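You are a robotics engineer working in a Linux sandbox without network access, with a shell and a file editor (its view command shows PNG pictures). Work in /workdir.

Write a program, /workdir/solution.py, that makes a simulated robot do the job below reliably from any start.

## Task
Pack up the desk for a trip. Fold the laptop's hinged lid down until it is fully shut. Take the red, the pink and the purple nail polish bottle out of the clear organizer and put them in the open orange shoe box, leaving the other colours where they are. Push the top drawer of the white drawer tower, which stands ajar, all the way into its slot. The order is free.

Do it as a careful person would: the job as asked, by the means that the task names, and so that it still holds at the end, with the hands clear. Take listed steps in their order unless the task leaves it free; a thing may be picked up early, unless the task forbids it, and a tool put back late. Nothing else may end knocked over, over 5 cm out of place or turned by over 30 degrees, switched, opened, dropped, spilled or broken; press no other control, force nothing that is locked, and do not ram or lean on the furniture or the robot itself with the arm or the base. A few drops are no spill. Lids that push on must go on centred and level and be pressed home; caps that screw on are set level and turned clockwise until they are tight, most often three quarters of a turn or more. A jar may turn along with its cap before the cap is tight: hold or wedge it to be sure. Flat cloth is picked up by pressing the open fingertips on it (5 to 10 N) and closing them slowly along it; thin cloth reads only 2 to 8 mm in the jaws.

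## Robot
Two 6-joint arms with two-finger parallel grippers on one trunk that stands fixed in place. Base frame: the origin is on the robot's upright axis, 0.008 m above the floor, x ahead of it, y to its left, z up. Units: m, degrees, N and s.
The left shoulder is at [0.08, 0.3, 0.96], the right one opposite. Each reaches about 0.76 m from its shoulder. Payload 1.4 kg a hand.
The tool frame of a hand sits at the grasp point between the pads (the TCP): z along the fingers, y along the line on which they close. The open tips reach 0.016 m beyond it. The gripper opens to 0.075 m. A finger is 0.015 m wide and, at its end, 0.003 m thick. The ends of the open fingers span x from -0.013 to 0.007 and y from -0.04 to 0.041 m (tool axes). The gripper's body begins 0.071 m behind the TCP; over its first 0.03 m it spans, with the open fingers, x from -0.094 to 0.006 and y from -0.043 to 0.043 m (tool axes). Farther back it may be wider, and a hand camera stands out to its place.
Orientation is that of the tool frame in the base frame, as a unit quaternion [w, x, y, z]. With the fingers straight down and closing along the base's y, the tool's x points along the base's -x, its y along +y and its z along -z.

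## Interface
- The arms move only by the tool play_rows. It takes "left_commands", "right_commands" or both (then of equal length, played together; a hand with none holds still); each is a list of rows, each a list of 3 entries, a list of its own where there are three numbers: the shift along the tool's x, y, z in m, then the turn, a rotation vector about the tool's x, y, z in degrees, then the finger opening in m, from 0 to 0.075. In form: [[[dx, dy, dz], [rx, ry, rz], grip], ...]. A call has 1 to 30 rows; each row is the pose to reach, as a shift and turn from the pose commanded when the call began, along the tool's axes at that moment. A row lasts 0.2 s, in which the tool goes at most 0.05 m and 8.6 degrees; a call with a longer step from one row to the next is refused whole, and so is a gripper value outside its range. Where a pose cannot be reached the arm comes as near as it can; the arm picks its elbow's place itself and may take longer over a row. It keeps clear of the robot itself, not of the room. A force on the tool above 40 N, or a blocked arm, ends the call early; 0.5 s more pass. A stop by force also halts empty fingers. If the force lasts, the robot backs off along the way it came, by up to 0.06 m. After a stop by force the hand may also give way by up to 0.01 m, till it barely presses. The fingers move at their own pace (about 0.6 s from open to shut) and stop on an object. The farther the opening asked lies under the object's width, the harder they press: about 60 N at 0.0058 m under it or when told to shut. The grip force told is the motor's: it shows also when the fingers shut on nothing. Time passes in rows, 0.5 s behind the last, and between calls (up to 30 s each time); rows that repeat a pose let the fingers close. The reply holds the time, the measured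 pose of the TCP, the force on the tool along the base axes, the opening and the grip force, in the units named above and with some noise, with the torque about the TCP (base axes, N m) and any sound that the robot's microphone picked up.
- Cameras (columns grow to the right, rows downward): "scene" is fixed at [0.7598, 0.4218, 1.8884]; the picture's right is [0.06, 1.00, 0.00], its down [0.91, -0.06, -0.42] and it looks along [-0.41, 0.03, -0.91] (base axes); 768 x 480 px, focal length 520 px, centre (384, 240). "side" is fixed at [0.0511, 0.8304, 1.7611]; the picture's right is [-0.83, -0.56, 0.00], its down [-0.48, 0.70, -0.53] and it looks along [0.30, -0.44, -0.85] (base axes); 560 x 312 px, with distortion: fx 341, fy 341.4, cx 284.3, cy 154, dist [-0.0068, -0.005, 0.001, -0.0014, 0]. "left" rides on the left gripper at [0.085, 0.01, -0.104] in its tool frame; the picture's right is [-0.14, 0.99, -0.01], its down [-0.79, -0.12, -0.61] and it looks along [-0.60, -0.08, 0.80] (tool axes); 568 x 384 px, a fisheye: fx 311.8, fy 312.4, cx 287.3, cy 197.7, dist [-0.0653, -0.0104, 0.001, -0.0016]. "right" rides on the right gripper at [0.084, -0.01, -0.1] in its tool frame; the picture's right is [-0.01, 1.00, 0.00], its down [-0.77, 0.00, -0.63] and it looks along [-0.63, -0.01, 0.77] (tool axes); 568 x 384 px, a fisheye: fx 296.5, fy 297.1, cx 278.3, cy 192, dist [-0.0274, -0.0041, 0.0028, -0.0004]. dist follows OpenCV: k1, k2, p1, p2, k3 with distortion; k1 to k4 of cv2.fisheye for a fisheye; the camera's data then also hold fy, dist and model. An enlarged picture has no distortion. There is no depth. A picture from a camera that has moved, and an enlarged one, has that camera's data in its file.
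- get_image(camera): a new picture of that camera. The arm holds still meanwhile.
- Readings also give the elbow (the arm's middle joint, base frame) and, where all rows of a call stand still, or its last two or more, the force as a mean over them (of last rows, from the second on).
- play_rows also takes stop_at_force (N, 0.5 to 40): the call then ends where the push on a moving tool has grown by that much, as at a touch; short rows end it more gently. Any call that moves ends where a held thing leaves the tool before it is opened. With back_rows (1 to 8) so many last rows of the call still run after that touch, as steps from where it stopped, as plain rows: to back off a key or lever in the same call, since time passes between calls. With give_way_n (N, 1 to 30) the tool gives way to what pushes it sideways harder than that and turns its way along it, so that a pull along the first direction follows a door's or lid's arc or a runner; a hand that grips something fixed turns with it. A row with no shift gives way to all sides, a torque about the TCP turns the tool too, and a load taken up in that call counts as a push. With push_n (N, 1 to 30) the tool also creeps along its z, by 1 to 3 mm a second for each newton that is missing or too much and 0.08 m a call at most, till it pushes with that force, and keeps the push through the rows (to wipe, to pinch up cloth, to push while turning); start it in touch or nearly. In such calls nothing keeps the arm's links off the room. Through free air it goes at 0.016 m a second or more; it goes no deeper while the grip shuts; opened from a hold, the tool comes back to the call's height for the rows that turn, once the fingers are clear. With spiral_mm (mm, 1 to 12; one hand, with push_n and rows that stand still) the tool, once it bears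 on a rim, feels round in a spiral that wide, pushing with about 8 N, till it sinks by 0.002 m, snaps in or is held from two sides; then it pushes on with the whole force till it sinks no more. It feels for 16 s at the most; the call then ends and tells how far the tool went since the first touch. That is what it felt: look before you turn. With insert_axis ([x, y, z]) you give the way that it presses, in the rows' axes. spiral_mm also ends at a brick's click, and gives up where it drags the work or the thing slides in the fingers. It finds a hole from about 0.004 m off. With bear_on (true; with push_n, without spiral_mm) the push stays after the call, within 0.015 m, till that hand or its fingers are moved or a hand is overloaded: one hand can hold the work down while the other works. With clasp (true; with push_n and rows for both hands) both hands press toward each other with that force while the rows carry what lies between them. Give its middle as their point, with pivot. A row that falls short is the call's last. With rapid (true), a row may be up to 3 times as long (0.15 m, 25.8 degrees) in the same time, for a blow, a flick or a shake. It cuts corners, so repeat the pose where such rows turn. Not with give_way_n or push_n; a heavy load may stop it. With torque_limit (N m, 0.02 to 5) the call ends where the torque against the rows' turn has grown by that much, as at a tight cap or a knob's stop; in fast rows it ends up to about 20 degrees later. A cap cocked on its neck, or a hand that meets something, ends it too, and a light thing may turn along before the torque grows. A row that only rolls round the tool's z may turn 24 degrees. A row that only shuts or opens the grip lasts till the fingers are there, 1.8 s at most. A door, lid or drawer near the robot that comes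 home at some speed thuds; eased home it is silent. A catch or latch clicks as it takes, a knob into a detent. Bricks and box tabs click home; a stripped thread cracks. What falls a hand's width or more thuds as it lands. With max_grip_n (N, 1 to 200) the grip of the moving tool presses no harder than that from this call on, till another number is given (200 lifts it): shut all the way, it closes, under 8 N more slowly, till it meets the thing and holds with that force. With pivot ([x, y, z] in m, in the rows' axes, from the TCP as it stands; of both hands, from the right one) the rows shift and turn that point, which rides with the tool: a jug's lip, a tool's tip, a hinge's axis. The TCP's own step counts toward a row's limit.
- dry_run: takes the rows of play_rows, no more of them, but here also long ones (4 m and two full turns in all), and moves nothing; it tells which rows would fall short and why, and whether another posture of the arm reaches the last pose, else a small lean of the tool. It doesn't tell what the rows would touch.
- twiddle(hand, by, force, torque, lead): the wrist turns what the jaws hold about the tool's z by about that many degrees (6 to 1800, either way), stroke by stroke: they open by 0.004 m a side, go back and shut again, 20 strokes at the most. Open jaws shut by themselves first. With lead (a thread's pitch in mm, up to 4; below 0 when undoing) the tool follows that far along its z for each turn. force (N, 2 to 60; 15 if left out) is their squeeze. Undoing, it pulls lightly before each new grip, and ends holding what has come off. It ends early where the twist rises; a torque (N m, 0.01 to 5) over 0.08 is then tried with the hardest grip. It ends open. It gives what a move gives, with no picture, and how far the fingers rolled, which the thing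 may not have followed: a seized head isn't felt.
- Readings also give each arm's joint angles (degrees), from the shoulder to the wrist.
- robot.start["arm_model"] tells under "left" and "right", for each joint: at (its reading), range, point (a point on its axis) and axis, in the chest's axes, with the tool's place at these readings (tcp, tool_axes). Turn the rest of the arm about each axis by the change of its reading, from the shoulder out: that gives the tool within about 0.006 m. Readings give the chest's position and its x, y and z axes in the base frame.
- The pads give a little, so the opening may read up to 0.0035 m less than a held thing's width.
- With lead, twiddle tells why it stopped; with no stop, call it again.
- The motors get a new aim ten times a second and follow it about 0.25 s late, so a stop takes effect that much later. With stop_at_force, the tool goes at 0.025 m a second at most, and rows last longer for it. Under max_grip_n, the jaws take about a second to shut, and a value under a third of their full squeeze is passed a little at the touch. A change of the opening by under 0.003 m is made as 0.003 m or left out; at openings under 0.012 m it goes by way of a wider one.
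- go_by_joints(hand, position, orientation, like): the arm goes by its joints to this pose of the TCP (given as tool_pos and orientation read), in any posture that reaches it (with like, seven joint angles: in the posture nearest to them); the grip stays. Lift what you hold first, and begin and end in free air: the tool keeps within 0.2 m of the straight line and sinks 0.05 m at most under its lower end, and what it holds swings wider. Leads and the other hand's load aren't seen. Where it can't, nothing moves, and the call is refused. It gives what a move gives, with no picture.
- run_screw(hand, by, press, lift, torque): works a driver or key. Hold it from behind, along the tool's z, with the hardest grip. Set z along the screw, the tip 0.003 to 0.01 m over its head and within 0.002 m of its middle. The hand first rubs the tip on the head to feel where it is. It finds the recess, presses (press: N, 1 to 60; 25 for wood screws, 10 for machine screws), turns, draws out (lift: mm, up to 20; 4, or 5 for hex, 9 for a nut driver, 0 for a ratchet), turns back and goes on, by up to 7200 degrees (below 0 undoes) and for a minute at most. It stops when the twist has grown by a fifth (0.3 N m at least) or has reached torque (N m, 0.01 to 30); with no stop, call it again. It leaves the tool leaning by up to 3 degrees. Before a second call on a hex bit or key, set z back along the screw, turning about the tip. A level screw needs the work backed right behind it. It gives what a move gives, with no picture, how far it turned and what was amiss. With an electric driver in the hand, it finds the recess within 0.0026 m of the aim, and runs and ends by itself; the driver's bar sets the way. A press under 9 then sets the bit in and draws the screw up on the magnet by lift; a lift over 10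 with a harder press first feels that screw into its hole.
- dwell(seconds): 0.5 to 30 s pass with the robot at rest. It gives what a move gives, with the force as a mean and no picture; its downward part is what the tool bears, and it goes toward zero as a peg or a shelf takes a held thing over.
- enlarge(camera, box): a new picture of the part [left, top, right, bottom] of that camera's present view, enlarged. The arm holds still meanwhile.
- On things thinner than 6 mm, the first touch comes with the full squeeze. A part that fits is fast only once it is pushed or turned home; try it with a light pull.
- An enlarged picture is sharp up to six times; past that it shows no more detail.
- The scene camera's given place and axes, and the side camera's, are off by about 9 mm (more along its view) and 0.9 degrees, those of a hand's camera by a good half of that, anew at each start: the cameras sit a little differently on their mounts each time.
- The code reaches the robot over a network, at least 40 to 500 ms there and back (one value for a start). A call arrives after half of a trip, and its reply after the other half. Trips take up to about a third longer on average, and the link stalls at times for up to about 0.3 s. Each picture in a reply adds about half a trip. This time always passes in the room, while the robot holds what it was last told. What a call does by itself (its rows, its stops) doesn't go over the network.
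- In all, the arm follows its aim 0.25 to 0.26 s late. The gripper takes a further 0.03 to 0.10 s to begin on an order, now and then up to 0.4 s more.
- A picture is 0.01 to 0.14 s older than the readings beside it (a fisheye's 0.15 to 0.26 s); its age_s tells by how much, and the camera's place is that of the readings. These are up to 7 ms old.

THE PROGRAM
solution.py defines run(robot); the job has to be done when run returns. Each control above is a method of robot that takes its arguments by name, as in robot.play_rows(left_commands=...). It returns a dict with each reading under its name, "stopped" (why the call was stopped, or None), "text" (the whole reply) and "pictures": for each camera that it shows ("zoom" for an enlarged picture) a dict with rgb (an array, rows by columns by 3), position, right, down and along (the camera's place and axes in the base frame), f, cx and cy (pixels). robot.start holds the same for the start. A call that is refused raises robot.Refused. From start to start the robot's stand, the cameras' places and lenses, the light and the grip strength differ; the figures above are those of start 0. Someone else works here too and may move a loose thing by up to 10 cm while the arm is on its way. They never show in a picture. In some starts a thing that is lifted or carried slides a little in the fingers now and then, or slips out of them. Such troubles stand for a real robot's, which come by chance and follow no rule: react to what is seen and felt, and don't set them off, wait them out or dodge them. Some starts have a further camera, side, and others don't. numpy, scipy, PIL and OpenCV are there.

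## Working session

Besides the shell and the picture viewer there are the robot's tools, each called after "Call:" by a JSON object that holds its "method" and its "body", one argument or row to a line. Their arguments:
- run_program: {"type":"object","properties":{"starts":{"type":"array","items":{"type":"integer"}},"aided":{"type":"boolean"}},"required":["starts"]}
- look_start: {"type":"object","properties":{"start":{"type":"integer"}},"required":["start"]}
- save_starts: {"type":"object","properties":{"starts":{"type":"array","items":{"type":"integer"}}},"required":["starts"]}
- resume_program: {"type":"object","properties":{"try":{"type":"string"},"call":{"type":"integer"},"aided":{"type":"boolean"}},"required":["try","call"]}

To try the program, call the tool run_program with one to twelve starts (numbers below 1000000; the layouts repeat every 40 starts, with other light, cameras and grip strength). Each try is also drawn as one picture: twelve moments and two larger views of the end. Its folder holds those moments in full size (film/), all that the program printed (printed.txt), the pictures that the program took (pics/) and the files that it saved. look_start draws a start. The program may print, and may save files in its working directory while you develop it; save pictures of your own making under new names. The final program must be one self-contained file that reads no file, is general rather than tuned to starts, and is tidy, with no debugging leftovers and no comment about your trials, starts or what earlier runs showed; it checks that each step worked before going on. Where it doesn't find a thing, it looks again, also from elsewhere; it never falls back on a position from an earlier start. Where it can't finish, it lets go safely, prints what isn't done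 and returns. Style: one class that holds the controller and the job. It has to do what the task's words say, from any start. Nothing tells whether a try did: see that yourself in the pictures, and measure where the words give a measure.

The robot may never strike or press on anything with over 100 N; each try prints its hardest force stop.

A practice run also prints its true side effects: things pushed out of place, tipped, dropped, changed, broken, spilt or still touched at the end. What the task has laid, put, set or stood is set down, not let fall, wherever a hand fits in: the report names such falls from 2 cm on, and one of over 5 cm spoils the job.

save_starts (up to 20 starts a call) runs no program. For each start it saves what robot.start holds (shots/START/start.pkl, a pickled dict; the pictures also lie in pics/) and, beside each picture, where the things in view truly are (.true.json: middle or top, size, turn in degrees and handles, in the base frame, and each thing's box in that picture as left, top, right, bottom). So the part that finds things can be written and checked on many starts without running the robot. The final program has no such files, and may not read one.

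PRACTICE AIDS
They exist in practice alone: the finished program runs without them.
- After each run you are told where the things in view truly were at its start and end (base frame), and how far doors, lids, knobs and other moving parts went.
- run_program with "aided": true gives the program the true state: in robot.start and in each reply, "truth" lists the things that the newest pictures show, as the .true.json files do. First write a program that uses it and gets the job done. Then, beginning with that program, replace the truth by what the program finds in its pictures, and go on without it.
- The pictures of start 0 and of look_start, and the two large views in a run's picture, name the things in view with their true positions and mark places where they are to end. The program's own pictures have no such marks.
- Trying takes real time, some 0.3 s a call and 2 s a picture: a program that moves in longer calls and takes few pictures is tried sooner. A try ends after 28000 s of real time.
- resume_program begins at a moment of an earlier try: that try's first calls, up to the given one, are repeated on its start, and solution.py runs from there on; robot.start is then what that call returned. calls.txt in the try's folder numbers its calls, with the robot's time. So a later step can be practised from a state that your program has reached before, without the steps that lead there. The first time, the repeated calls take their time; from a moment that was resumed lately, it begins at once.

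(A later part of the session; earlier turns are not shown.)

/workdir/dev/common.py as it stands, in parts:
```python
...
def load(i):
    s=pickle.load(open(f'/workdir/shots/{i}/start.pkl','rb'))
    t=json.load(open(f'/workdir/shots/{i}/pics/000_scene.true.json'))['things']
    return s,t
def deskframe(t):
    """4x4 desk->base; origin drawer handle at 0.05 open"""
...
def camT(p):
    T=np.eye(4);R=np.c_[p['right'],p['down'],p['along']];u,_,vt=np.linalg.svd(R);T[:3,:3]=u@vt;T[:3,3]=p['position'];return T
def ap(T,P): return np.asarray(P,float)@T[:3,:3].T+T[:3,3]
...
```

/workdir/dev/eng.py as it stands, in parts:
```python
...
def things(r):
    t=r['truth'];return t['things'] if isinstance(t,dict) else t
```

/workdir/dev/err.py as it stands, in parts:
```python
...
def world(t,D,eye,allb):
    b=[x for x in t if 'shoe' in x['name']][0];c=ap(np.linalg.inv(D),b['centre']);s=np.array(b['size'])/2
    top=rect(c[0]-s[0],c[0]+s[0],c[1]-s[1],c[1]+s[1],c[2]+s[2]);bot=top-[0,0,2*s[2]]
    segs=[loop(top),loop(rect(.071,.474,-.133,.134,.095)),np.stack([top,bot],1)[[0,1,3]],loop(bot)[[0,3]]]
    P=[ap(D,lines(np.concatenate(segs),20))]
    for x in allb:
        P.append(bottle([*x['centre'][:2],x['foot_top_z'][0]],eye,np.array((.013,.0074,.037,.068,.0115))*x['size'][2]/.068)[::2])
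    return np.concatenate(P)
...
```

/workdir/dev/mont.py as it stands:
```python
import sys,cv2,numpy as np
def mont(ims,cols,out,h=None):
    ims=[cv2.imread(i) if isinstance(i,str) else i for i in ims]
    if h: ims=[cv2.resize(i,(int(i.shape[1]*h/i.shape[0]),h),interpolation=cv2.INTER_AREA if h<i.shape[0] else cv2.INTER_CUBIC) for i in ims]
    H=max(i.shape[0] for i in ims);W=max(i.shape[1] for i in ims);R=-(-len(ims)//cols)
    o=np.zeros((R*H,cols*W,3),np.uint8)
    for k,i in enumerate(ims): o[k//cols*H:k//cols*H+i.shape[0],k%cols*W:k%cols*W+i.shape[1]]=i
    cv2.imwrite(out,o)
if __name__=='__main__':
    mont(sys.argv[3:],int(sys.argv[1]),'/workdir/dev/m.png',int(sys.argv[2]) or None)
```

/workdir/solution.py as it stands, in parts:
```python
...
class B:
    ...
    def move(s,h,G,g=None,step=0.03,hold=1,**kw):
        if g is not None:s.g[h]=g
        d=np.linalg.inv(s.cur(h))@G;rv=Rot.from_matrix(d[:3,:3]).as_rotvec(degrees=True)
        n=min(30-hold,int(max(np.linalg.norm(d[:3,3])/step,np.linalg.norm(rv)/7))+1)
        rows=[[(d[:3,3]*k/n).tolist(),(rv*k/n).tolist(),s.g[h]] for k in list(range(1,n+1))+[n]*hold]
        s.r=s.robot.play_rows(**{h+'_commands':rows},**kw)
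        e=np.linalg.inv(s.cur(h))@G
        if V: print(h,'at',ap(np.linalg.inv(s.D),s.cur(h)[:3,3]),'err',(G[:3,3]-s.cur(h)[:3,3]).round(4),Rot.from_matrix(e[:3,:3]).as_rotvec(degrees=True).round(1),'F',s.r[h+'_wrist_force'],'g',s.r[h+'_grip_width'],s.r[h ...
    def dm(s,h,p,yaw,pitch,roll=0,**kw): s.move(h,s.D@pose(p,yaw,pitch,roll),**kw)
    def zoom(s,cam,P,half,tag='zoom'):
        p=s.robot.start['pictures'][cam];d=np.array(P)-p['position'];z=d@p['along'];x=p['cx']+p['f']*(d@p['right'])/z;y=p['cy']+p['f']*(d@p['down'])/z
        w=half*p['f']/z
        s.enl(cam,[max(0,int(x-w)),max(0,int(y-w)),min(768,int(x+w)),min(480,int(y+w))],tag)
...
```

View /workdir/dev/m.png

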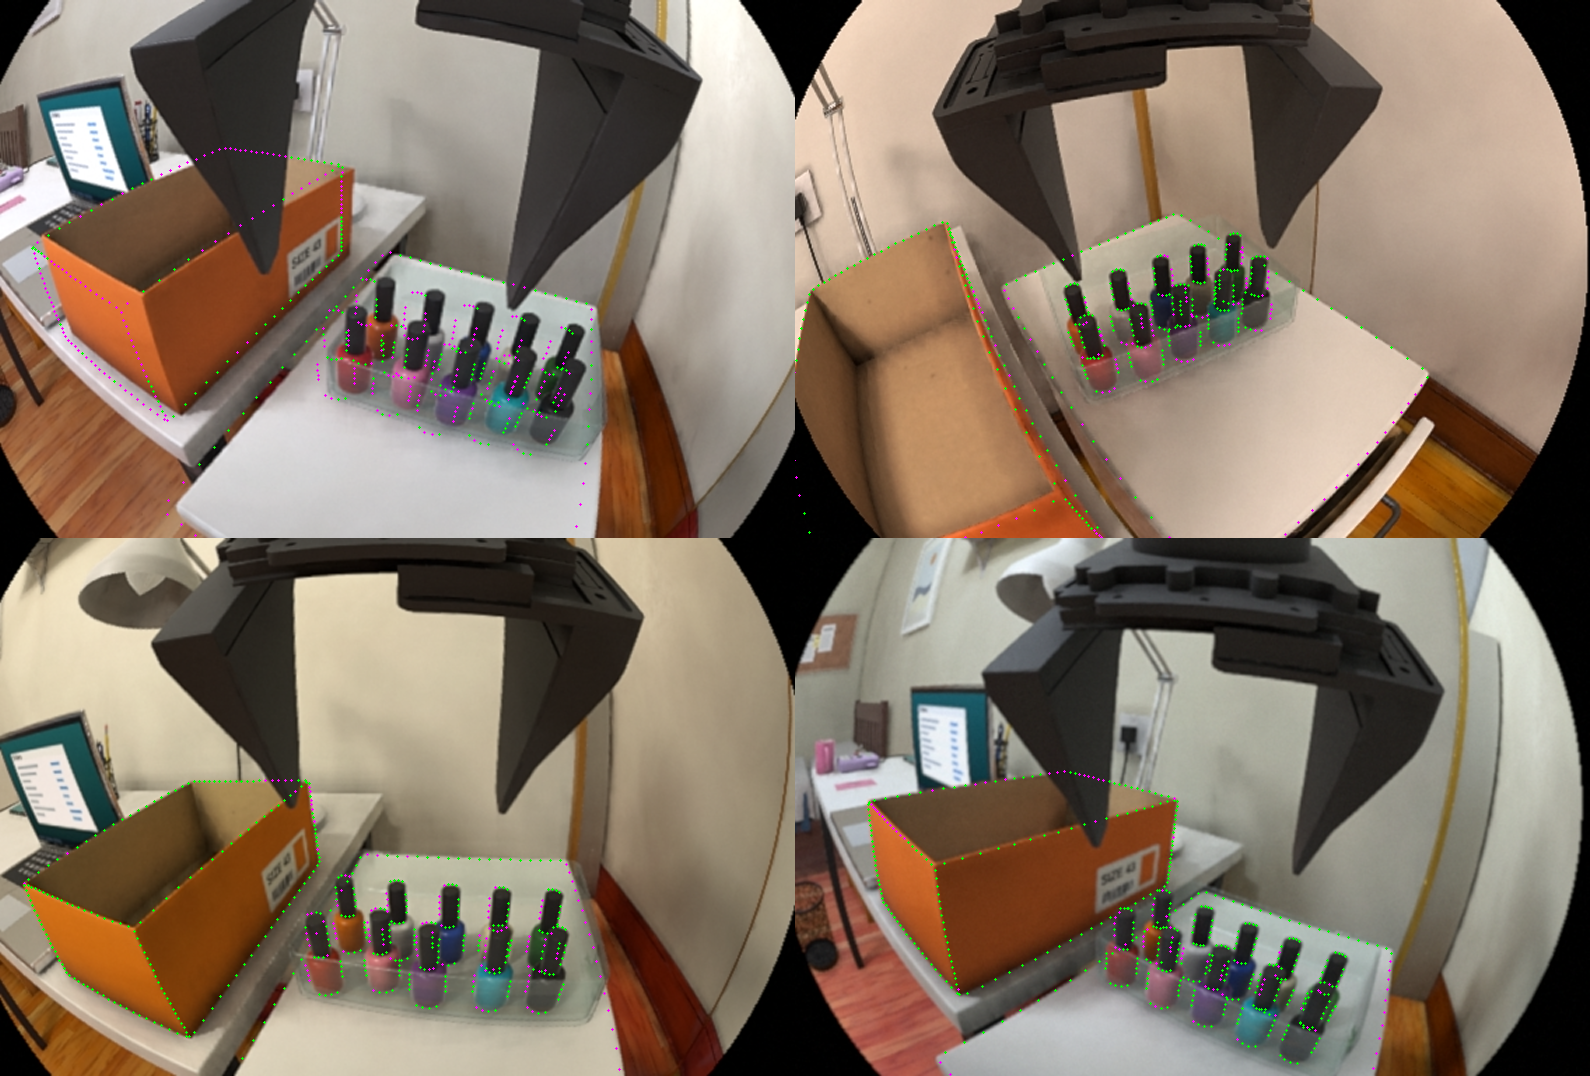

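```bash
cd /workdir/dev
mkdir -p parts && cat > build.sh <<'EOF'
#!/bin/bash
cd /workdir/dev && cat parts/*.py > ../solution.py && python3 -c "import ast;ast.parse(open('../solution.py').read())"
EOF
chmod +x build.sh
cat > parts/a_head.py <<'EOF'
"""Pack up the desk: shut the laptop, push the drawer home, box three nail polishes.

The program keeps a small geometric model of the desk and fits its edges to the
pictures. The scene camera places the furniture and the things on it; a hand's own
camera then tells where that hand really is among them before it touches anything.

Unless said otherwise, places are in the desk frame: the origin is the middle of the
front edge of the drawer tower's top, x runs to the wall, y to the left and z up.
"""
import itertools

import cv2
import numpy as np
from scipy.spatial.transform import Rotation

# Shapes of the furniture and the things (m).
TOWER_HEIGHT = 0.75
TOWER_TOP = (0.0, 0.401, -0.133, 0.133)
TOWER_SLAB = 0.018
DESK_TOP = (0.042, 0.642, 0.155, 1.355)
DESK_LEVEL, DESK_SLAB = 0.010, 0.028
DRAWER_FRONT = (0.015, 0.030, 0.112, -0.035)    # when shut: face, back, half width, top
DRAWER_HANDLE = (-0.026, -0.095)                # when shut: front of the bar, height
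LAMP_SHADE = ((0.245, 0.287, 0.39), (0.075, 0.075, 0.06))
BOX_SIZE = np.array([0.31, 0.1905, 0.1155])
BOX_WALL = 0.004
HINGE_LEVEL, LID_LENGTH, LID_BACK = DESK_LEVEL + 0.018, 0.222, 0.004
SCREEN = (0.022, 0.212, 0.155)                  # from the hinge: near, far, half width
KEYBOARD = (0.018, 0.125, 0.145)
BOTTLE_HEIGHT = 0.07
BOTTLE_BODY = (0.0132, 0.0, 0.038, 0.003, 0.006)   # radius, foot, top, their roundings
BOTTLE_CAP = (0.0076, 0.038, 0.07, 0.0, 0.001)
ORGANIZER_FLOOR = 0.004
FINGER_INNER = ((0.007, 0.0, 0.016), (-0.008, 0.0, 0.016), (-0.04, 0.001, -0.012))
FINGER_OUTER = ((0.007, 0.003, 0.016), (0.007, 0.006, -0.002), (0.007, 0.015, -0.03))

# How log(RGB) steps across an edge from outside to inside; 1 is a clear step.
PALE = np.array([0.0, 0.0, 3.0])
DARK = np.array([-1.0, -1.0, -1.0])
ORANGE = np.array([4.0, -2.0, -2.0])
TEAL = np.array([-3.0, 1.5, 1.5])

X, Y, Z = np.eye(3)


EOF
cat > parts/b_geom.py <<'EOF'
def frame(position=(0, 0, 0), turn=(0, 0, 0)):
    """A 4 x 4 pose from a position and a rotation vector in degrees."""
    pose = np.eye(4)
    pose[:3, :3] = cv2.Rodrigues(np.radians(np.asarray(turn, float)))[0]
    pose[:3, 3] = position
    return pose


def turn_of(pose):
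    return Rotation.from_matrix(pose[:3, :3]).as_rotvec(degrees=True)


def apply(pose, points):
    return np.asarray(points, float) @ pose[:3, :3].T + pose[:3, 3]


def within(pose, points):
    """The points in the axes of a pose."""
    return (np.asarray(points, float) - pose[:3, 3]) @ pose[:3, :3]


def unit(vectors):
    return vectors / (np.linalg.norm(vectors, axis=-1, keepdims=True) + 1e-12)


def project(view, points):
    """Pixels of points that are given in the camera's axes."""
    radius = np.hypot(points[..., 0], points[..., 1]) + 1e-12
    angle = np.minimum(np.arctan2(radius, points[..., 2]), 1.3)
    bend = view.get("dist")
    if view.get("model") == "fisheye":
        spread = angle * np.polyval([*bend[::-1], 1], angle ** 2)
    else:
        spread = np.tan(angle)
        if bend is not None:
            spread = spread * np.polyval([bend[1], bend[0], 1], np.minimum(spread, 1.5) ** 2)
    focal = np.array([view["f"], view.get("fy", view["f"])])
    return points[..., :2] * (spread / radius)[..., None] * focal + (view["cx"], view["cy"])


def sample(image, pixels):
    """Values of an image at a 2-D array of pixels; NaN beyond its border."""
    at = (pixels - 0.5).astype(np.float32)
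    return cv2.remap(image, at[..., 0], at[..., 1], cv2.INTER_LINEAR, borderValue=(np.nan,) * 4)


# An outline is an array of edge points, each with four rows: its place, the direction
# along the edge, the direction to the inside and the colour step (zero where hidden).

def outline(places, along, inward, step):
    return np.stack(np.broadcast_arrays(places, along, inward, step), axis=1)


def straight(start, end, inward, step, count=12):
    span = np.subtract(end, start)
    shares = (np.arange(count)[:, None] + 0.5) / count
    return outline(start + shares * span, unit(span), inward, step)


def placed(pose, edges):
    edges = edges.copy()
    edges[:, :3] = edges[:, :3] @ pose[:3, :3].T
    edges[:, 0] += pose[:3, 3]
    return edges


def sides(x0, x1, y0, y1, z):
    """Front, back, right and left side of a level rectangle as (start, end, inward)."""
    a, b, c, d = np.array([[x0, y0, z], [x0, y1, z], [x1, y0, z], [x1, y1, z]])
    return (a, b, X), (d, c, -X), (c, a, Y), (b, d, -Y)


def slab_side(side, thickness, eye, count):
    """A side of a pale board: its lower edge where the eye sees its face."""
    start, end, inward = side
    if (eye - start) @ inward < 0:
        return straight(start - thickness * Z, end - thickness * Z, inward + Z, PALE, count)
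    return straight(start, end, inward, PALE, count)


def furniture_outline(world, eye):
    front, back, right, left = sides(*TOWER_TOP, 0.0)
    desk_front, _, desk_right, _ = sides(*DESK_TOP, DESK_LEVEL)
    return np.concatenate([
        slab_side(front, TOWER_SLAB, eye, 20), slab_side(back, 0.0, eye, 14),
        slab_side(right, 0.0, eye, 24), slab_side(left, 0.0, eye, 20),
        slab_side(desk_front, DESK_SLAB, eye, 50), slab_side(desk_right, DESK_SLAB, eye, 16)])


def drawer_outline(world, eye):
    face, back, half, top = DRAWER_FRONT
    out = world["drawer"][0]
    return straight(*sides(face - out, back - out, -0.9 * half, 0.9 * half, top)[1], PALE, 24)


def box_pose(world):
    x, y, yaw, _ = world["box"]
    return frame((x, y, DESK_LEVEL), yaw * Z)


def box_outline(world, eye):
    pose = box_pose(world)
    eye = within(pose, eye)
    length, width, height = BOX_SIZE * world["box"][3]
    front, back, right, left = sides(-length / 2, length / 2, -width / 2, width / 2, height)
    walls = front, left, back, right
    facing = [(eye - start) @ inward < 0 for start, _, inward in walls]
    edges = []
    for i, (start, end, inward) in enumerate(walls):
        foot = start - height * Z
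        edges += [straight(start, end, -Z, ORANGE, 24),
                  straight(foot, end - height * Z, Z, ORANGE * facing[i], 16),
                  straight(start, foot, -unit(foot), ORANGE * (facing[i] != facing[i - 1]), 8)]
    return placed(pose, np.concatenate(edges))


def lid_pose(world, angle):
    """Axes of the lid at this opening: -x runs from the hinge to its free edge."""
    x, y, yaw, _ = world["laptop"]
    return frame((x, y, HINGE_LEVEL), yaw * Z) @ frame(turn=angle * Y)


def laptop_outline(world, eye):
    edges = []
    for (near, far, half), angle, step in ((SCREEN, world["laptop"][3], TEAL), (KEYBOARD, 0, DARK)):
        panel = [straight(*side, step, 18) for side in sides(-far, -near, -half, half, -0.002)]
        edges.append(placed(lid_pose(world, angle), np.concatenate(panel)))
    return np.concatenate(edges)


def drum_outline(shape, eye, step):
    """Silhouette of an upright cylinder with rounded ends."""
    radius, foot, top, foot_round, top_round = shape
    bearing = np.arctan2(eye[1], eye[0])
    angles = bearing + (np.arange(20) + 0.5) * np.pi / 10
    radial = np.stack([np.cos(angles), np.sin(angles), 0 * angles], axis=1)
    along = radial[:, [1, 0, 2]] * (-1, 1, 0)
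    edges = []
    for level, rounding, end in ((foot, foot_round, -1), (top, top_round, 1)):
        ring = (radius - rounding) * radial + (level - end * rounding) * Z
        sight = eye - ring
        outward = unit(radial * sight[:, 2:] - Z * (sight * radial).sum(1, keepdims=True))
        outward *= np.sign(sight[:, 2:])
        edges.append(outline(ring + rounding * outward, along, -outward,
                             step * (end * outward[:, 2:] > 0)))
    distance = np.hypot(eye[0], eye[1])
    for side in (-1, 1):
        angle = bearing + side * np.arccos(radius / max(distance, radius))
        out = np.array([np.cos(angle), np.sin(angle), 0])
        edges.append(straight(radius * out + (foot + foot_round) * Z,
                              radius * out + (top - top_round) * Z,
                              -out, step * (distance > 0.2 * abs(eye[2])), 8))
    return np.concatenate(edges)


def bottle_outline(pose, size, step, eye):
    eye = within(pose, eye)
    return placed(pose, np.concatenate([drum_outline(np.multiply(BOTTLE_BODY, size), eye, step),
                                        drum_outline(np.multiply(BOTTLE_CAP, size), eye, DARK)]))


def fingers_outline(opening):
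    """The fingertips as the hand's camera sees them, in the tool frame."""
    edges = [straight(FINGER_INNER[0], FINGER_OUTER[0], -Z, DARK, 4)]
    for corners, inward in ((FINGER_INNER, Y), (FINGER_OUTER, -Y)):
        edges += [straight(a, b, inward, DARK, 10) for a, b in itertools.pairwise(corners)]
    finger = placed(frame(opening / 2 * Y), np.concatenate(edges))
    mirrored = finger.copy()
    mirrored[:, :3, 1] *= -1
    return np.concatenate([finger, mirrored])


def trace(view, camera, edges):
    """Pixels, inward normals and colour steps of an outline seen from a camera's pose."""
    places = edges[:, 0]
    points = np.stack([places, places + 1e-4 * edges[:, 1], places + 1e-4 * edges[:, 2]])
    pixels, along, inward = project(view, within(camera, points))
    normals = unit(along - pixels)[:, ::-1] * (1, -1)
    normals *= np.sign((normals * (inward - pixels)).sum(1, keepdims=True))
    return pixels, normals, edges[:, 3]


def nearest_edges(view, pixels, normals, steps, reach):
    """Offset (px) to the fitting edge along each normal; whether there is one; visibility."""
    offsets = np.arange(-reach - 1.5, reach + 1.6, 0.5)
    strips = sample(view["log"], pixels[:, None] + normals[:, None] * offsets[:, None])
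    level = (strips * steps[:, None]).sum(2)
    slope = level[:, 4:] - level[:, :-4]
    before, at, after = slope[:, :-2], slope[:, 1:-1], slope[:, 2:]
    offsets = offsets[3:-3]
    peak = (at > before) & (at >= after) & (at > 0.15)
    merit = np.where(peak, np.minimum(at, 1.0), 0) * np.exp(-0.7 * (offsets / reach) ** 2)
    best = np.arange(len(pixels)), merit.argmax(1)
    found = peak[best]
    bend = np.minimum(before[best] - 2 * at[best] + after[best], -1e-6)
    offset = offsets[best[1]] + 0.25 * (before[best] - after[best]) / bend
    visible = np.isfinite(at[:, len(offsets) // 2]) & steps.any(1)
    return np.where(found, offset, 0), found, visible


def likely_shifts(view, pixels, normals, steps, motion, count):
    """Search for the parameter shifts (in sigmas) that lay an outline on the picture."""
    random = np.random.default_rng(0)
    used = steps.any(1)
    pixels, motion = pixels[used].astype(np.float32), motion[:, used].astype(np.float32)
    weights = (normals[used, :, None] * steps[used, None, :]).reshape(-1, 6).astype(np.float32)
    seen = np.isfinite(view["log"]).astype(np.float32)
    height, width = seen.shape[:2]
    shifts = random.normal(size=(6000, len(motion))) * 1.2
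    for blur, scatter in ((6.0, 0.3), (4.0, 0.15), (2.5, 0.07), (2.0, None)):
        smooth = (cv2.GaussianBlur(np.nan_to_num(view["log"]), (0, 0), blur)
                  / (cv2.GaussianBlur(seen, (0, 0), blur) + 1e-6))
        slopes = np.dstack([np.gradient(smooth, axis=k) * seen for k in (1, 0)]) * 2.5 * blur
        slopes[[0, -1]] = slopes[:, [0, -1]] = 0
        at = (pixels + np.tensordot(shifts.astype(np.float32), motion, 1)).astype(np.int32)
        met = slopes[at[..., 1].clip(0, height - 1), at[..., 0].clip(0, width - 1)]
        score = np.tanh(np.einsum("hnk,nk->hn", met, weights).clip(-0.2, None) / 2).sum(1)
        shifts = shifts[np.argsort(0.2 * (shifts ** 2).sum(1) - score)[:100]]
        if scatter:
            brood = shifts.repeat(30, axis=0)
            shifts = np.vstack([shifts, brood + scatter * random.normal(size=brood.shape)])
    chosen = []
    for shift in shifts:
        if all(np.median(np.abs(np.tensordot(shift - other, motion, 1))) > 1.5 for other in chosen):
            chosen.append(shift)
    return chosen[:count]


EOF
cat > parts/d_see.py <<'EOF'
    # ------------------------------------------------------------------ seeing

    def picture(self, camera, box=None):
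        """A new picture, with what the hand or the lens's rim hides blanked out."""
        if box is None:
            view = dict(self.robot.get_image(camera=camera)["pictures"][camera])
        else:
            view = dict(self.robot.enlarge(camera=camera, box=box)["pictures"]["zoom"])
        axes = np.column_stack([view["right"], view["down"], view["along"]])
        view["name"], view["pose"] = camera, frame(view["position"], turn_of(axes))
        view["log"] = cv2.GaussianBlur(np.log(view["rgb"].astype(np.float32) + 20), (0, 0), 0.8)
        if camera in self.opening:
            view["reading"] = self.reading(camera)
            view["pose"] = np.linalg.inv(view["reading"]) @ view["pose"]
            view["whole"] = view["log"].copy()
            view["log"][self.blind_spots(view)] = np.nan
        return view

    def blind_spots(self, view):
        hand = view["name"]
        rows, columns = np.indices(view["rgb"].shape[:2])
        rim = np.hypot(columns - view["cx"], rows - view["cy"]) > 0.8 * view["f"]
        mask = (rim & (cv2.blur(view["rgb"], (5, 5)).max(2) < 14)).astype(np.uint8)
        camera = view["pose"] @ frame(*self.world[hand + " mount"].reshape(2, 3))
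        finger = np.array([*FINGER_INNER, *FINGER_OUTER, (0.007, 0.024, -0.055),
                           (0.007, 0.024, -0.071), (0.007, 0, -0.071), (-0.095, 0, -0.05)])
        finger[:, 1] += self.state[hand + "_grip_width"] / 2
        plate = list(itertools.product((-0.094, 0.006), (-0.045, 0, 0.045), (-0.06, -0.1)))
        for part in (finger, finger * (1, -1, 1), plate):
            hull = cv2.convexHull(project(view, within(camera, part)).astype(np.int32))
            cv2.fillConvexPoly(mask, hull, 1)
        return cv2.dilate(mask, np.ones((7, 7), np.uint8)) > 0

    def camera_pose(self, view, world):
        name = view["name"]
        if name in self.opening:
            mount = view["pose"] @ frame(*world[name + " mount"].reshape(2, 3))
            return self.corrected(name, view["reading"], world) @ mount
        error = frame(*world[name].reshape(2, 3))
        return np.linalg.inv(self.desk_pose(world)) @ view["pose"] @ error

    def outlines(self, names, view, world, eye):
        """One outline for each of the named things."""
        fixed = {"furniture": furniture_outline, "drawer": drawer_outline,
                 "box": box_outline, "laptop": laptop_outline}
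        for name in names:
            if name in fixed:
                yield fixed[name](world, eye)
            elif name == "fingers":
                hand = self.corrected(view["name"], view["reading"], world)
                yield placed(hand, fingers_outline(self.state[view["name"] + "_grip_width"]))
            else:
                yield bottle_outline(self.bottle_pose(name, world), world["bottle size"][0],
                                     polish_step(name), eye)

    def fit(self, view, names, doubts, search=True, world=None):
        """Fit the named things' outlines to a picture.

        doubts gives the standard deviations of the entries of the world that may change.
        Returns the fitted world and, for each thing, the share of its edges that matched.
        """
        start = world or self.world
        sigmas = np.concatenate(list(doubts.values()))
        free = np.eye(len(sigmas))[sigmas > 0] * sigmas
        cuts = np.cumsum([len(doubt) for doubt in doubts.values()])

        def shifted(shift):
            parts = np.split(shift @ free, cuts[:-1])
            return {**start, **{key: start[key] + part for key, part in zip(doubts, parts)}}

        def traced(shift):
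            trial = shifted(shift)
            camera = self.camera_pose(view, trial)
            edges = list(self.outlines(names, view, trial, camera[:3, 3]))
            return trace(view, camera, np.concatenate(edges)), [len(e) for e in edges]

        def motion_at(shift, pixels):
            nudged = np.array([traced(shift + 1e-5 * e)[0][0] for e in np.eye(len(shift))])
            return np.where(np.abs(nudged - pixels) < 0.05, nudged - pixels, 0) / 1e-5

        def refined(shift, reaches):
            for reach in reaches:
                (pixels, normals, steps), _ = traced(shift)
                offset, found, _ = nearest_edges(view, pixels, normals, steps, reach)
                slope = (motion_at(shift, pixels) * normals).sum(2)
                change = np.zeros(len(shift))
                for slack in np.geomspace(reach, max(reach / 3, 1.0), 5):
                    weight = found / (1 + ((offset - change @ slope) / slack) ** 2) ** 2 / slack ** 2
                    change = np.linalg.solve((slope * weight) @ slope.T + 4 * np.eye(len(shift)),
                                             (slope * weight) @ offset - 4 * shift)
                shift = shift + change
            lines, counts = traced(shift)
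            offset, found, visible = nearest_edges(view, *lines, 2)
            merit = (found * np.exp(-0.5 * offset ** 2)).sum() - 0.5 * shift @ shift
            owner = np.repeat(names, counts)
            shares = {name: found[owner == name].sum() / max(visible[owner == name].sum(), 20)
                      for name in names}
            return merit, shift, shares

        seeds = [np.zeros(len(free))]
        if search:
            lines, _ = traced(seeds[0])
            seeds += likely_shifts(view, *lines, motion_at(seeds[0], lines[0]), 5)
        _, shift, _ = max((refined(seed, (7, 4, 3)) for seed in seeds), key=lambda r: r[0])
        _, shift, shares = refined(shift, (3, 2, 2))
        return shifted(shift), shares

    def guess_desk(self, view):
        """Rough place of the furniture: pale tops with coloured floor in front of them."""
        cell, half = 0.01, 70
        x, y = np.meshgrid(np.arange(-0.6, 1.6, cell), np.arange(-1.3, 1.5, cell))
        ground = np.dstack([x, y, np.full_like(x, TOWER_HEIGHT)])
        plan = sample(view["log"], project(view, within(view["pose"], ground)))
        pale = np.nan_to_num(np.clip((0.3 - (plan[..., 0] - plan[..., 2])) * 6, -1, 1))
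        pale[(pale > 0) & (plan[..., 2] < np.log(130))] = 0
        around = np.dstack([*np.meshgrid(*[np.arange(-half, half + 1) * cell] * 2),
                            np.zeros((2 * half + 1,) * 2)])
        guesses = []
        for yaw in range(-90, 91, 3):
            u, v, _ = np.moveaxis(within(frame(turn=yaw * Z), around), 2, 0)
            tower, desk = ((u > x0) & (u < x1) & (v > y0) & (v < y1)
                           for x0, x1, y0, y1 in (TOWER_TOP, DESK_TOP))
            floor = ~tower & ~desk & (u > -0.15) & (u < 0.35) & (v > -0.25)
            pattern = 1.5 * tower + desk * (u < 0.2) * (v > 0.4) - floor
            score = cv2.filter2D(pale, -1, pattern.astype(np.float32)) * (np.hypot(x, y) < 0.9)
            best = np.unravel_index(score.argmax(), score.shape)
            guesses.append((score[best], x[best], y[best], TOWER_HEIGHT, yaw))
        return np.array(max(guesses)[1:])

EOF
cat > parts/c_ctl.py <<'EOF'
POLISH = {"red": (190, 40, 50), "pink": (215, 115, 160), "purple": (110, 55, 150)}
def polish_step(name):
    c = np.log(np.add(POLISH[name], 20.0)); c -= c.mean()
    return 5 * unit(c)

class DeskPacker:
    def __init__(self, robot):
        self.robot, self.state = robot, robot.start
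        self.opening = {"left": 0.075, "right": 0.075}
        self.world = {key: np.zeros(6) for key in ("scene", "side", "left", "right", "left mount", "right mount")}
        self.world.update({"desk": np.zeros(4), "bottle size": np.ones(1)})

    def reading(self, hand):
        turn = Rotation.from_quat(np.roll(self.state[hand + "_orientation"], -1))
        return frame(self.state[hand + "_tool_pos"], turn.as_rotvec(degrees=True))

    def desk_pose(self, world):
        return frame(world["desk"][:3], world["desk"][3] * Z)

    def corrected(self, hand, reading, world):
        shift, turn = world[hand].reshape(2, 3)
        return frame(shift) @ np.linalg.inv(self.desk_pose(world)) @ reading @ frame(turn=turn)

    def bottle_pose(self, name, world):
        return frame(*world[name].reshape(2, 3))

EOF
./build.sh
cat > off.py <<'EOF'
import sys,time;sys.path.insert(0,'/workdir')
import solution as S
from common import *
from mont import mont
from eng import things
OLD=S.frame((.071,0,.095))
class Fake:
    class Refused(Exception):pass
    def __init__(s,st,pic=None): s.start=st;s.pic=pic or st
    def get_image(s,camera): return s.pic
    def enlarge(s,camera,box): return s.pic
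def truedesk(t):
    D=deskframe(t)@OLD;return D,np.r_[D[:3,3],np.degrees(np.arctan2(D[1,0],D[0,0]))]
def show(J,view,names,w,k=1.0):
    cam=J.camera_pose(view,w);l=S.trace(view,cam,np.concatenate(list(J.outlines(names,view,w,cam[:3,3]))))
    off,f,vis=S.nearest_edges(view,*l,2)
    im=cv2.resize(view['rgb'][:,:,::-1],None,fx=k,fy=k,interpolation=cv2.INTER_CUBIC)
    for q,g,v in zip(l[0],f,vis):
        if v: cv2.circle(im,(int(q[0]*k),int(q[1]*k)),1,(0,255,0) if g else (255,0,255),-1)
    return im[::-1,::-1].copy() if view['name'] in('left','right') else im
import os
ALL=sorted(int(x) for x in os.listdir('/workdir/shots'))
EOF
cat > t_scene.py <<'EOF'
from off import *
ims=[];E=[]
for i in ALL:
    s,t=load(i);D,d=truedesk(t);J=S.DeskPacker(Fake(s));v=J.picture('scene');t0=time.time()
    g=J.guess_desk(v);J.world['desk']=g
    w,sh=J.fit(v,['furniture'],{'desk':[.02,.02,.008,3],'scene':[0,0,0,.5,.5,.5]});J.world=w
    w['box']=np.array([.25,.3,0,1]);w,sb=J.fit(v,['box'],{'box':[.06,.06,6,.05]});J.world=w
    b=[x for x in t if 'shoe' in x['name']][0];eb=w['box']-[.2105,.2645,0,b['size'][0]/.31]
    E.append(np.r_[w['desk']-d,eb,sh['furniture'],sb['box']])
    if abs(eb[:2]).max()>.005 or abs(eb[3])>.02 or sb['box']<.55 or sh['furniture']<.55: print(i,(g-d).round(3),E[-1].round(3),round(time.time()-t0,1));ims.append(show(J,v,['furniture','box'],w))
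E=np.array(E);print(np.median(E,0),E.std(0),sep='\n')
if ims: mont(ims[:4],2,'m.png')
EOF
time python3 t_scene.py
```

```text
0 [-0.364  0.347  0.008  1.513] [-0.362  0.357  0.006  2.635  0.01   0.184 -4.53  -0.054  0.28   0.312] 0.6
1 [-0.298  0.421  0.     4.644] [-0.306  0.427  0.001  3.218 -0.029  0.137 -3.741  0.017  0.41   0.333] 0.5
3 [-0.384  0.378  0.007  2.886] [-0.375  0.369  0.005  2.803  0.002  0.025 -1.391  0.012  0.381  0.097] 0.5
4 [-0.396  0.368 -0.005  5.046] [-0.398  0.367 -0.005  3.513 -0.026  0.16  -4.178  0.105  0.37   0.403] 0.5
7 [-0.046  0.031 -0.006 -4.709] [-0.01   0.018 -0.004 -0.811 -0.001 -0.01   0.083 -0.021  0.716  0.792] 0.6
10 [-0.297  0.408 -0.01   5.795] [-0.296  0.405 -0.01   4.805  0.011  0.047 -2.166 -0.025  0.284  0.156] 0.6
11 [ 0.009 -0.012 -0.004  0.233] [ 0.009 -0.005 -0.004  0.137  0.01  -0.001  0.     0.014  0.694  0.625] 0.5
12 [0.08  0.487 0.003 4.287] [ 0.085  0.509  0.004  3.532  0.012  0.184 -6.14   0.045  0.316  0.292] 0.6
13 [ 0.067  0.547 -0.007  2.248] [ 0.074  0.543 -0.007  2.617 -0.027  0.161 -3.665  0.062  0.413  0.403] 0.5
14 [-0.349  0.373  0.01   4.845] [-0.35   0.369  0.01   2.986 -0.01   0.175 -4.595  0.033  0.339  0.281] 0.5
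17 [ 0.015 -0.005 -0.004  0.655] [ 0.011 -0.004  0.003  0.112  0.003  0.006  0.197  0.002  0.771  0.736] 0.5
18 [-0.005  0.52   0.005  3.313] [-0.007  0.536  0.006  2.307  0.025  0.182 -0.579 -0.075  0.246  0.293] 0.5
20 [-0.028  0.048  0.007 -3.756] [ 0.001  0.033  0.011  0.058  0.005 -0.004  0.202  0.014  0.785  0.812] 0.5
21 [-0.016  0.001 -0.003  0.283] [-0.018  0.005  0.    -0.287  0.005 -0.003 -1.001 -0.032  0.906  0.701] 0.5
22 [ 0.004 -0.006  0.01   0.948] [ 0.002 -0.007  0.011 -0.028 -0.002 -0.003  0.103 -0.02   0.957  0.922] 0.5
23 [-0.338  0.408 -0.006  3.568] [-0.342  0.41  -0.006  2.829  0.025  0.202 -2.831 -0.049  0.292  0.367] 0.5
25 [0.076 0.496 0.003 2.615] [ 0.083  0.498  0.003  2.94   0.031  0.21  -4.73  -0.057  0.237  0.333] 0.5
26 [-0.329  0.381  0.003  2.561] [-0.323  0.386  0.002  3.422 -0.156  0.17  -2.532  0.073  0.269  0.257] 0.6
32 [ 0.002  0.004 -0.008  0.556] [-0.004 -0.003 -0.002 -0.461  0.006  0.002  0.047 -0.018  0.833  0.785] 0.5
34 [0.027 0.012 0.002 0.948] [ 0.017  0.002  0.007 -0.137  0.004  0.001  0.182 -0.023  0.781  0.75 ] 0.5
35 [-0.02   0.011 -0.008 -1.997] [-0.017  0.017 -0.008 -0.809  0.005 -0.001  0.354  0.008  0.681  0.979] 0.5
36 [ 0.024 -0.001  0.007  1.565] [ 0.019 -0.007  0.004  0.53   0.004  0.007  0.424 -0.     0.651  0.84 ] 0.5
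37 [-0.014 -0.005 -0.001 -0.074] [-0.015 -0.007  0.003 -0.189  0.005 -0.    -0.094 -0.025  0.909  0.757] 0.5
38 [-0.371  0.446 -0.006  4.12 ] [-0.372  0.444 -0.006  3.545 -0.014  0.186 -3.371  0.122  0.358  0.45 ] 0.5
41 [0.002 0.001 0.    1.644] [-0.007  0.007  0.    -0.158  0.01   0.002  0.563  0.026  0.674  0.903] 0.5
45 [-0.004 -0.007 -0.004 -1.146] [ 0.    -0.009 -0.     0.1    0.007  0.004 -0.01  -0.018  0.813  0.764] 0.5
48 [ 0.002 -0.004  0.004  0.113] [-0.007 -0.008  0.008 -1.031  0.005  0.004 -0.355  0.019  0.714  0.789] 0.5
65 [ 0.016 -0.024  0.003 -0.385] [ 0.017 -0.021  0.007 -0.31   0.001 -0.001  0.345 -0.027  1.     0.854] 0.5
79 [ 0.005  0.001  0.007 -1.108] [ 0.006 -0.     0.006 -0.607  0.005 -0.001  0.148 -0.     0.83   0.68 ] 0.5
85 [ 0.046  0.453 -0.004  4.854] [ 0.043  0.479 -0.002  4.076  0.043  0.044  0.158 -0.054  0.302  0.133] 0.5
119 [ 0.005  0.011  0.007 -1.108] [ 0.004  0.008  0.01  -0.426  0.002 -0.001  0.339 -0.026  0.842  0.868] 0.5
[-0.007   0.0047  0.004   0.106   0.003   0.0008  0.0114 -0.004   0.7782  0.7083]
[0.1351 0.1967 0.0064 1.5977 0.0247 0.0725 1.6855 0.0352 0.232  0.2336]
real	0m27.799s
user	0m44.280s
sys	0m0.929s
```

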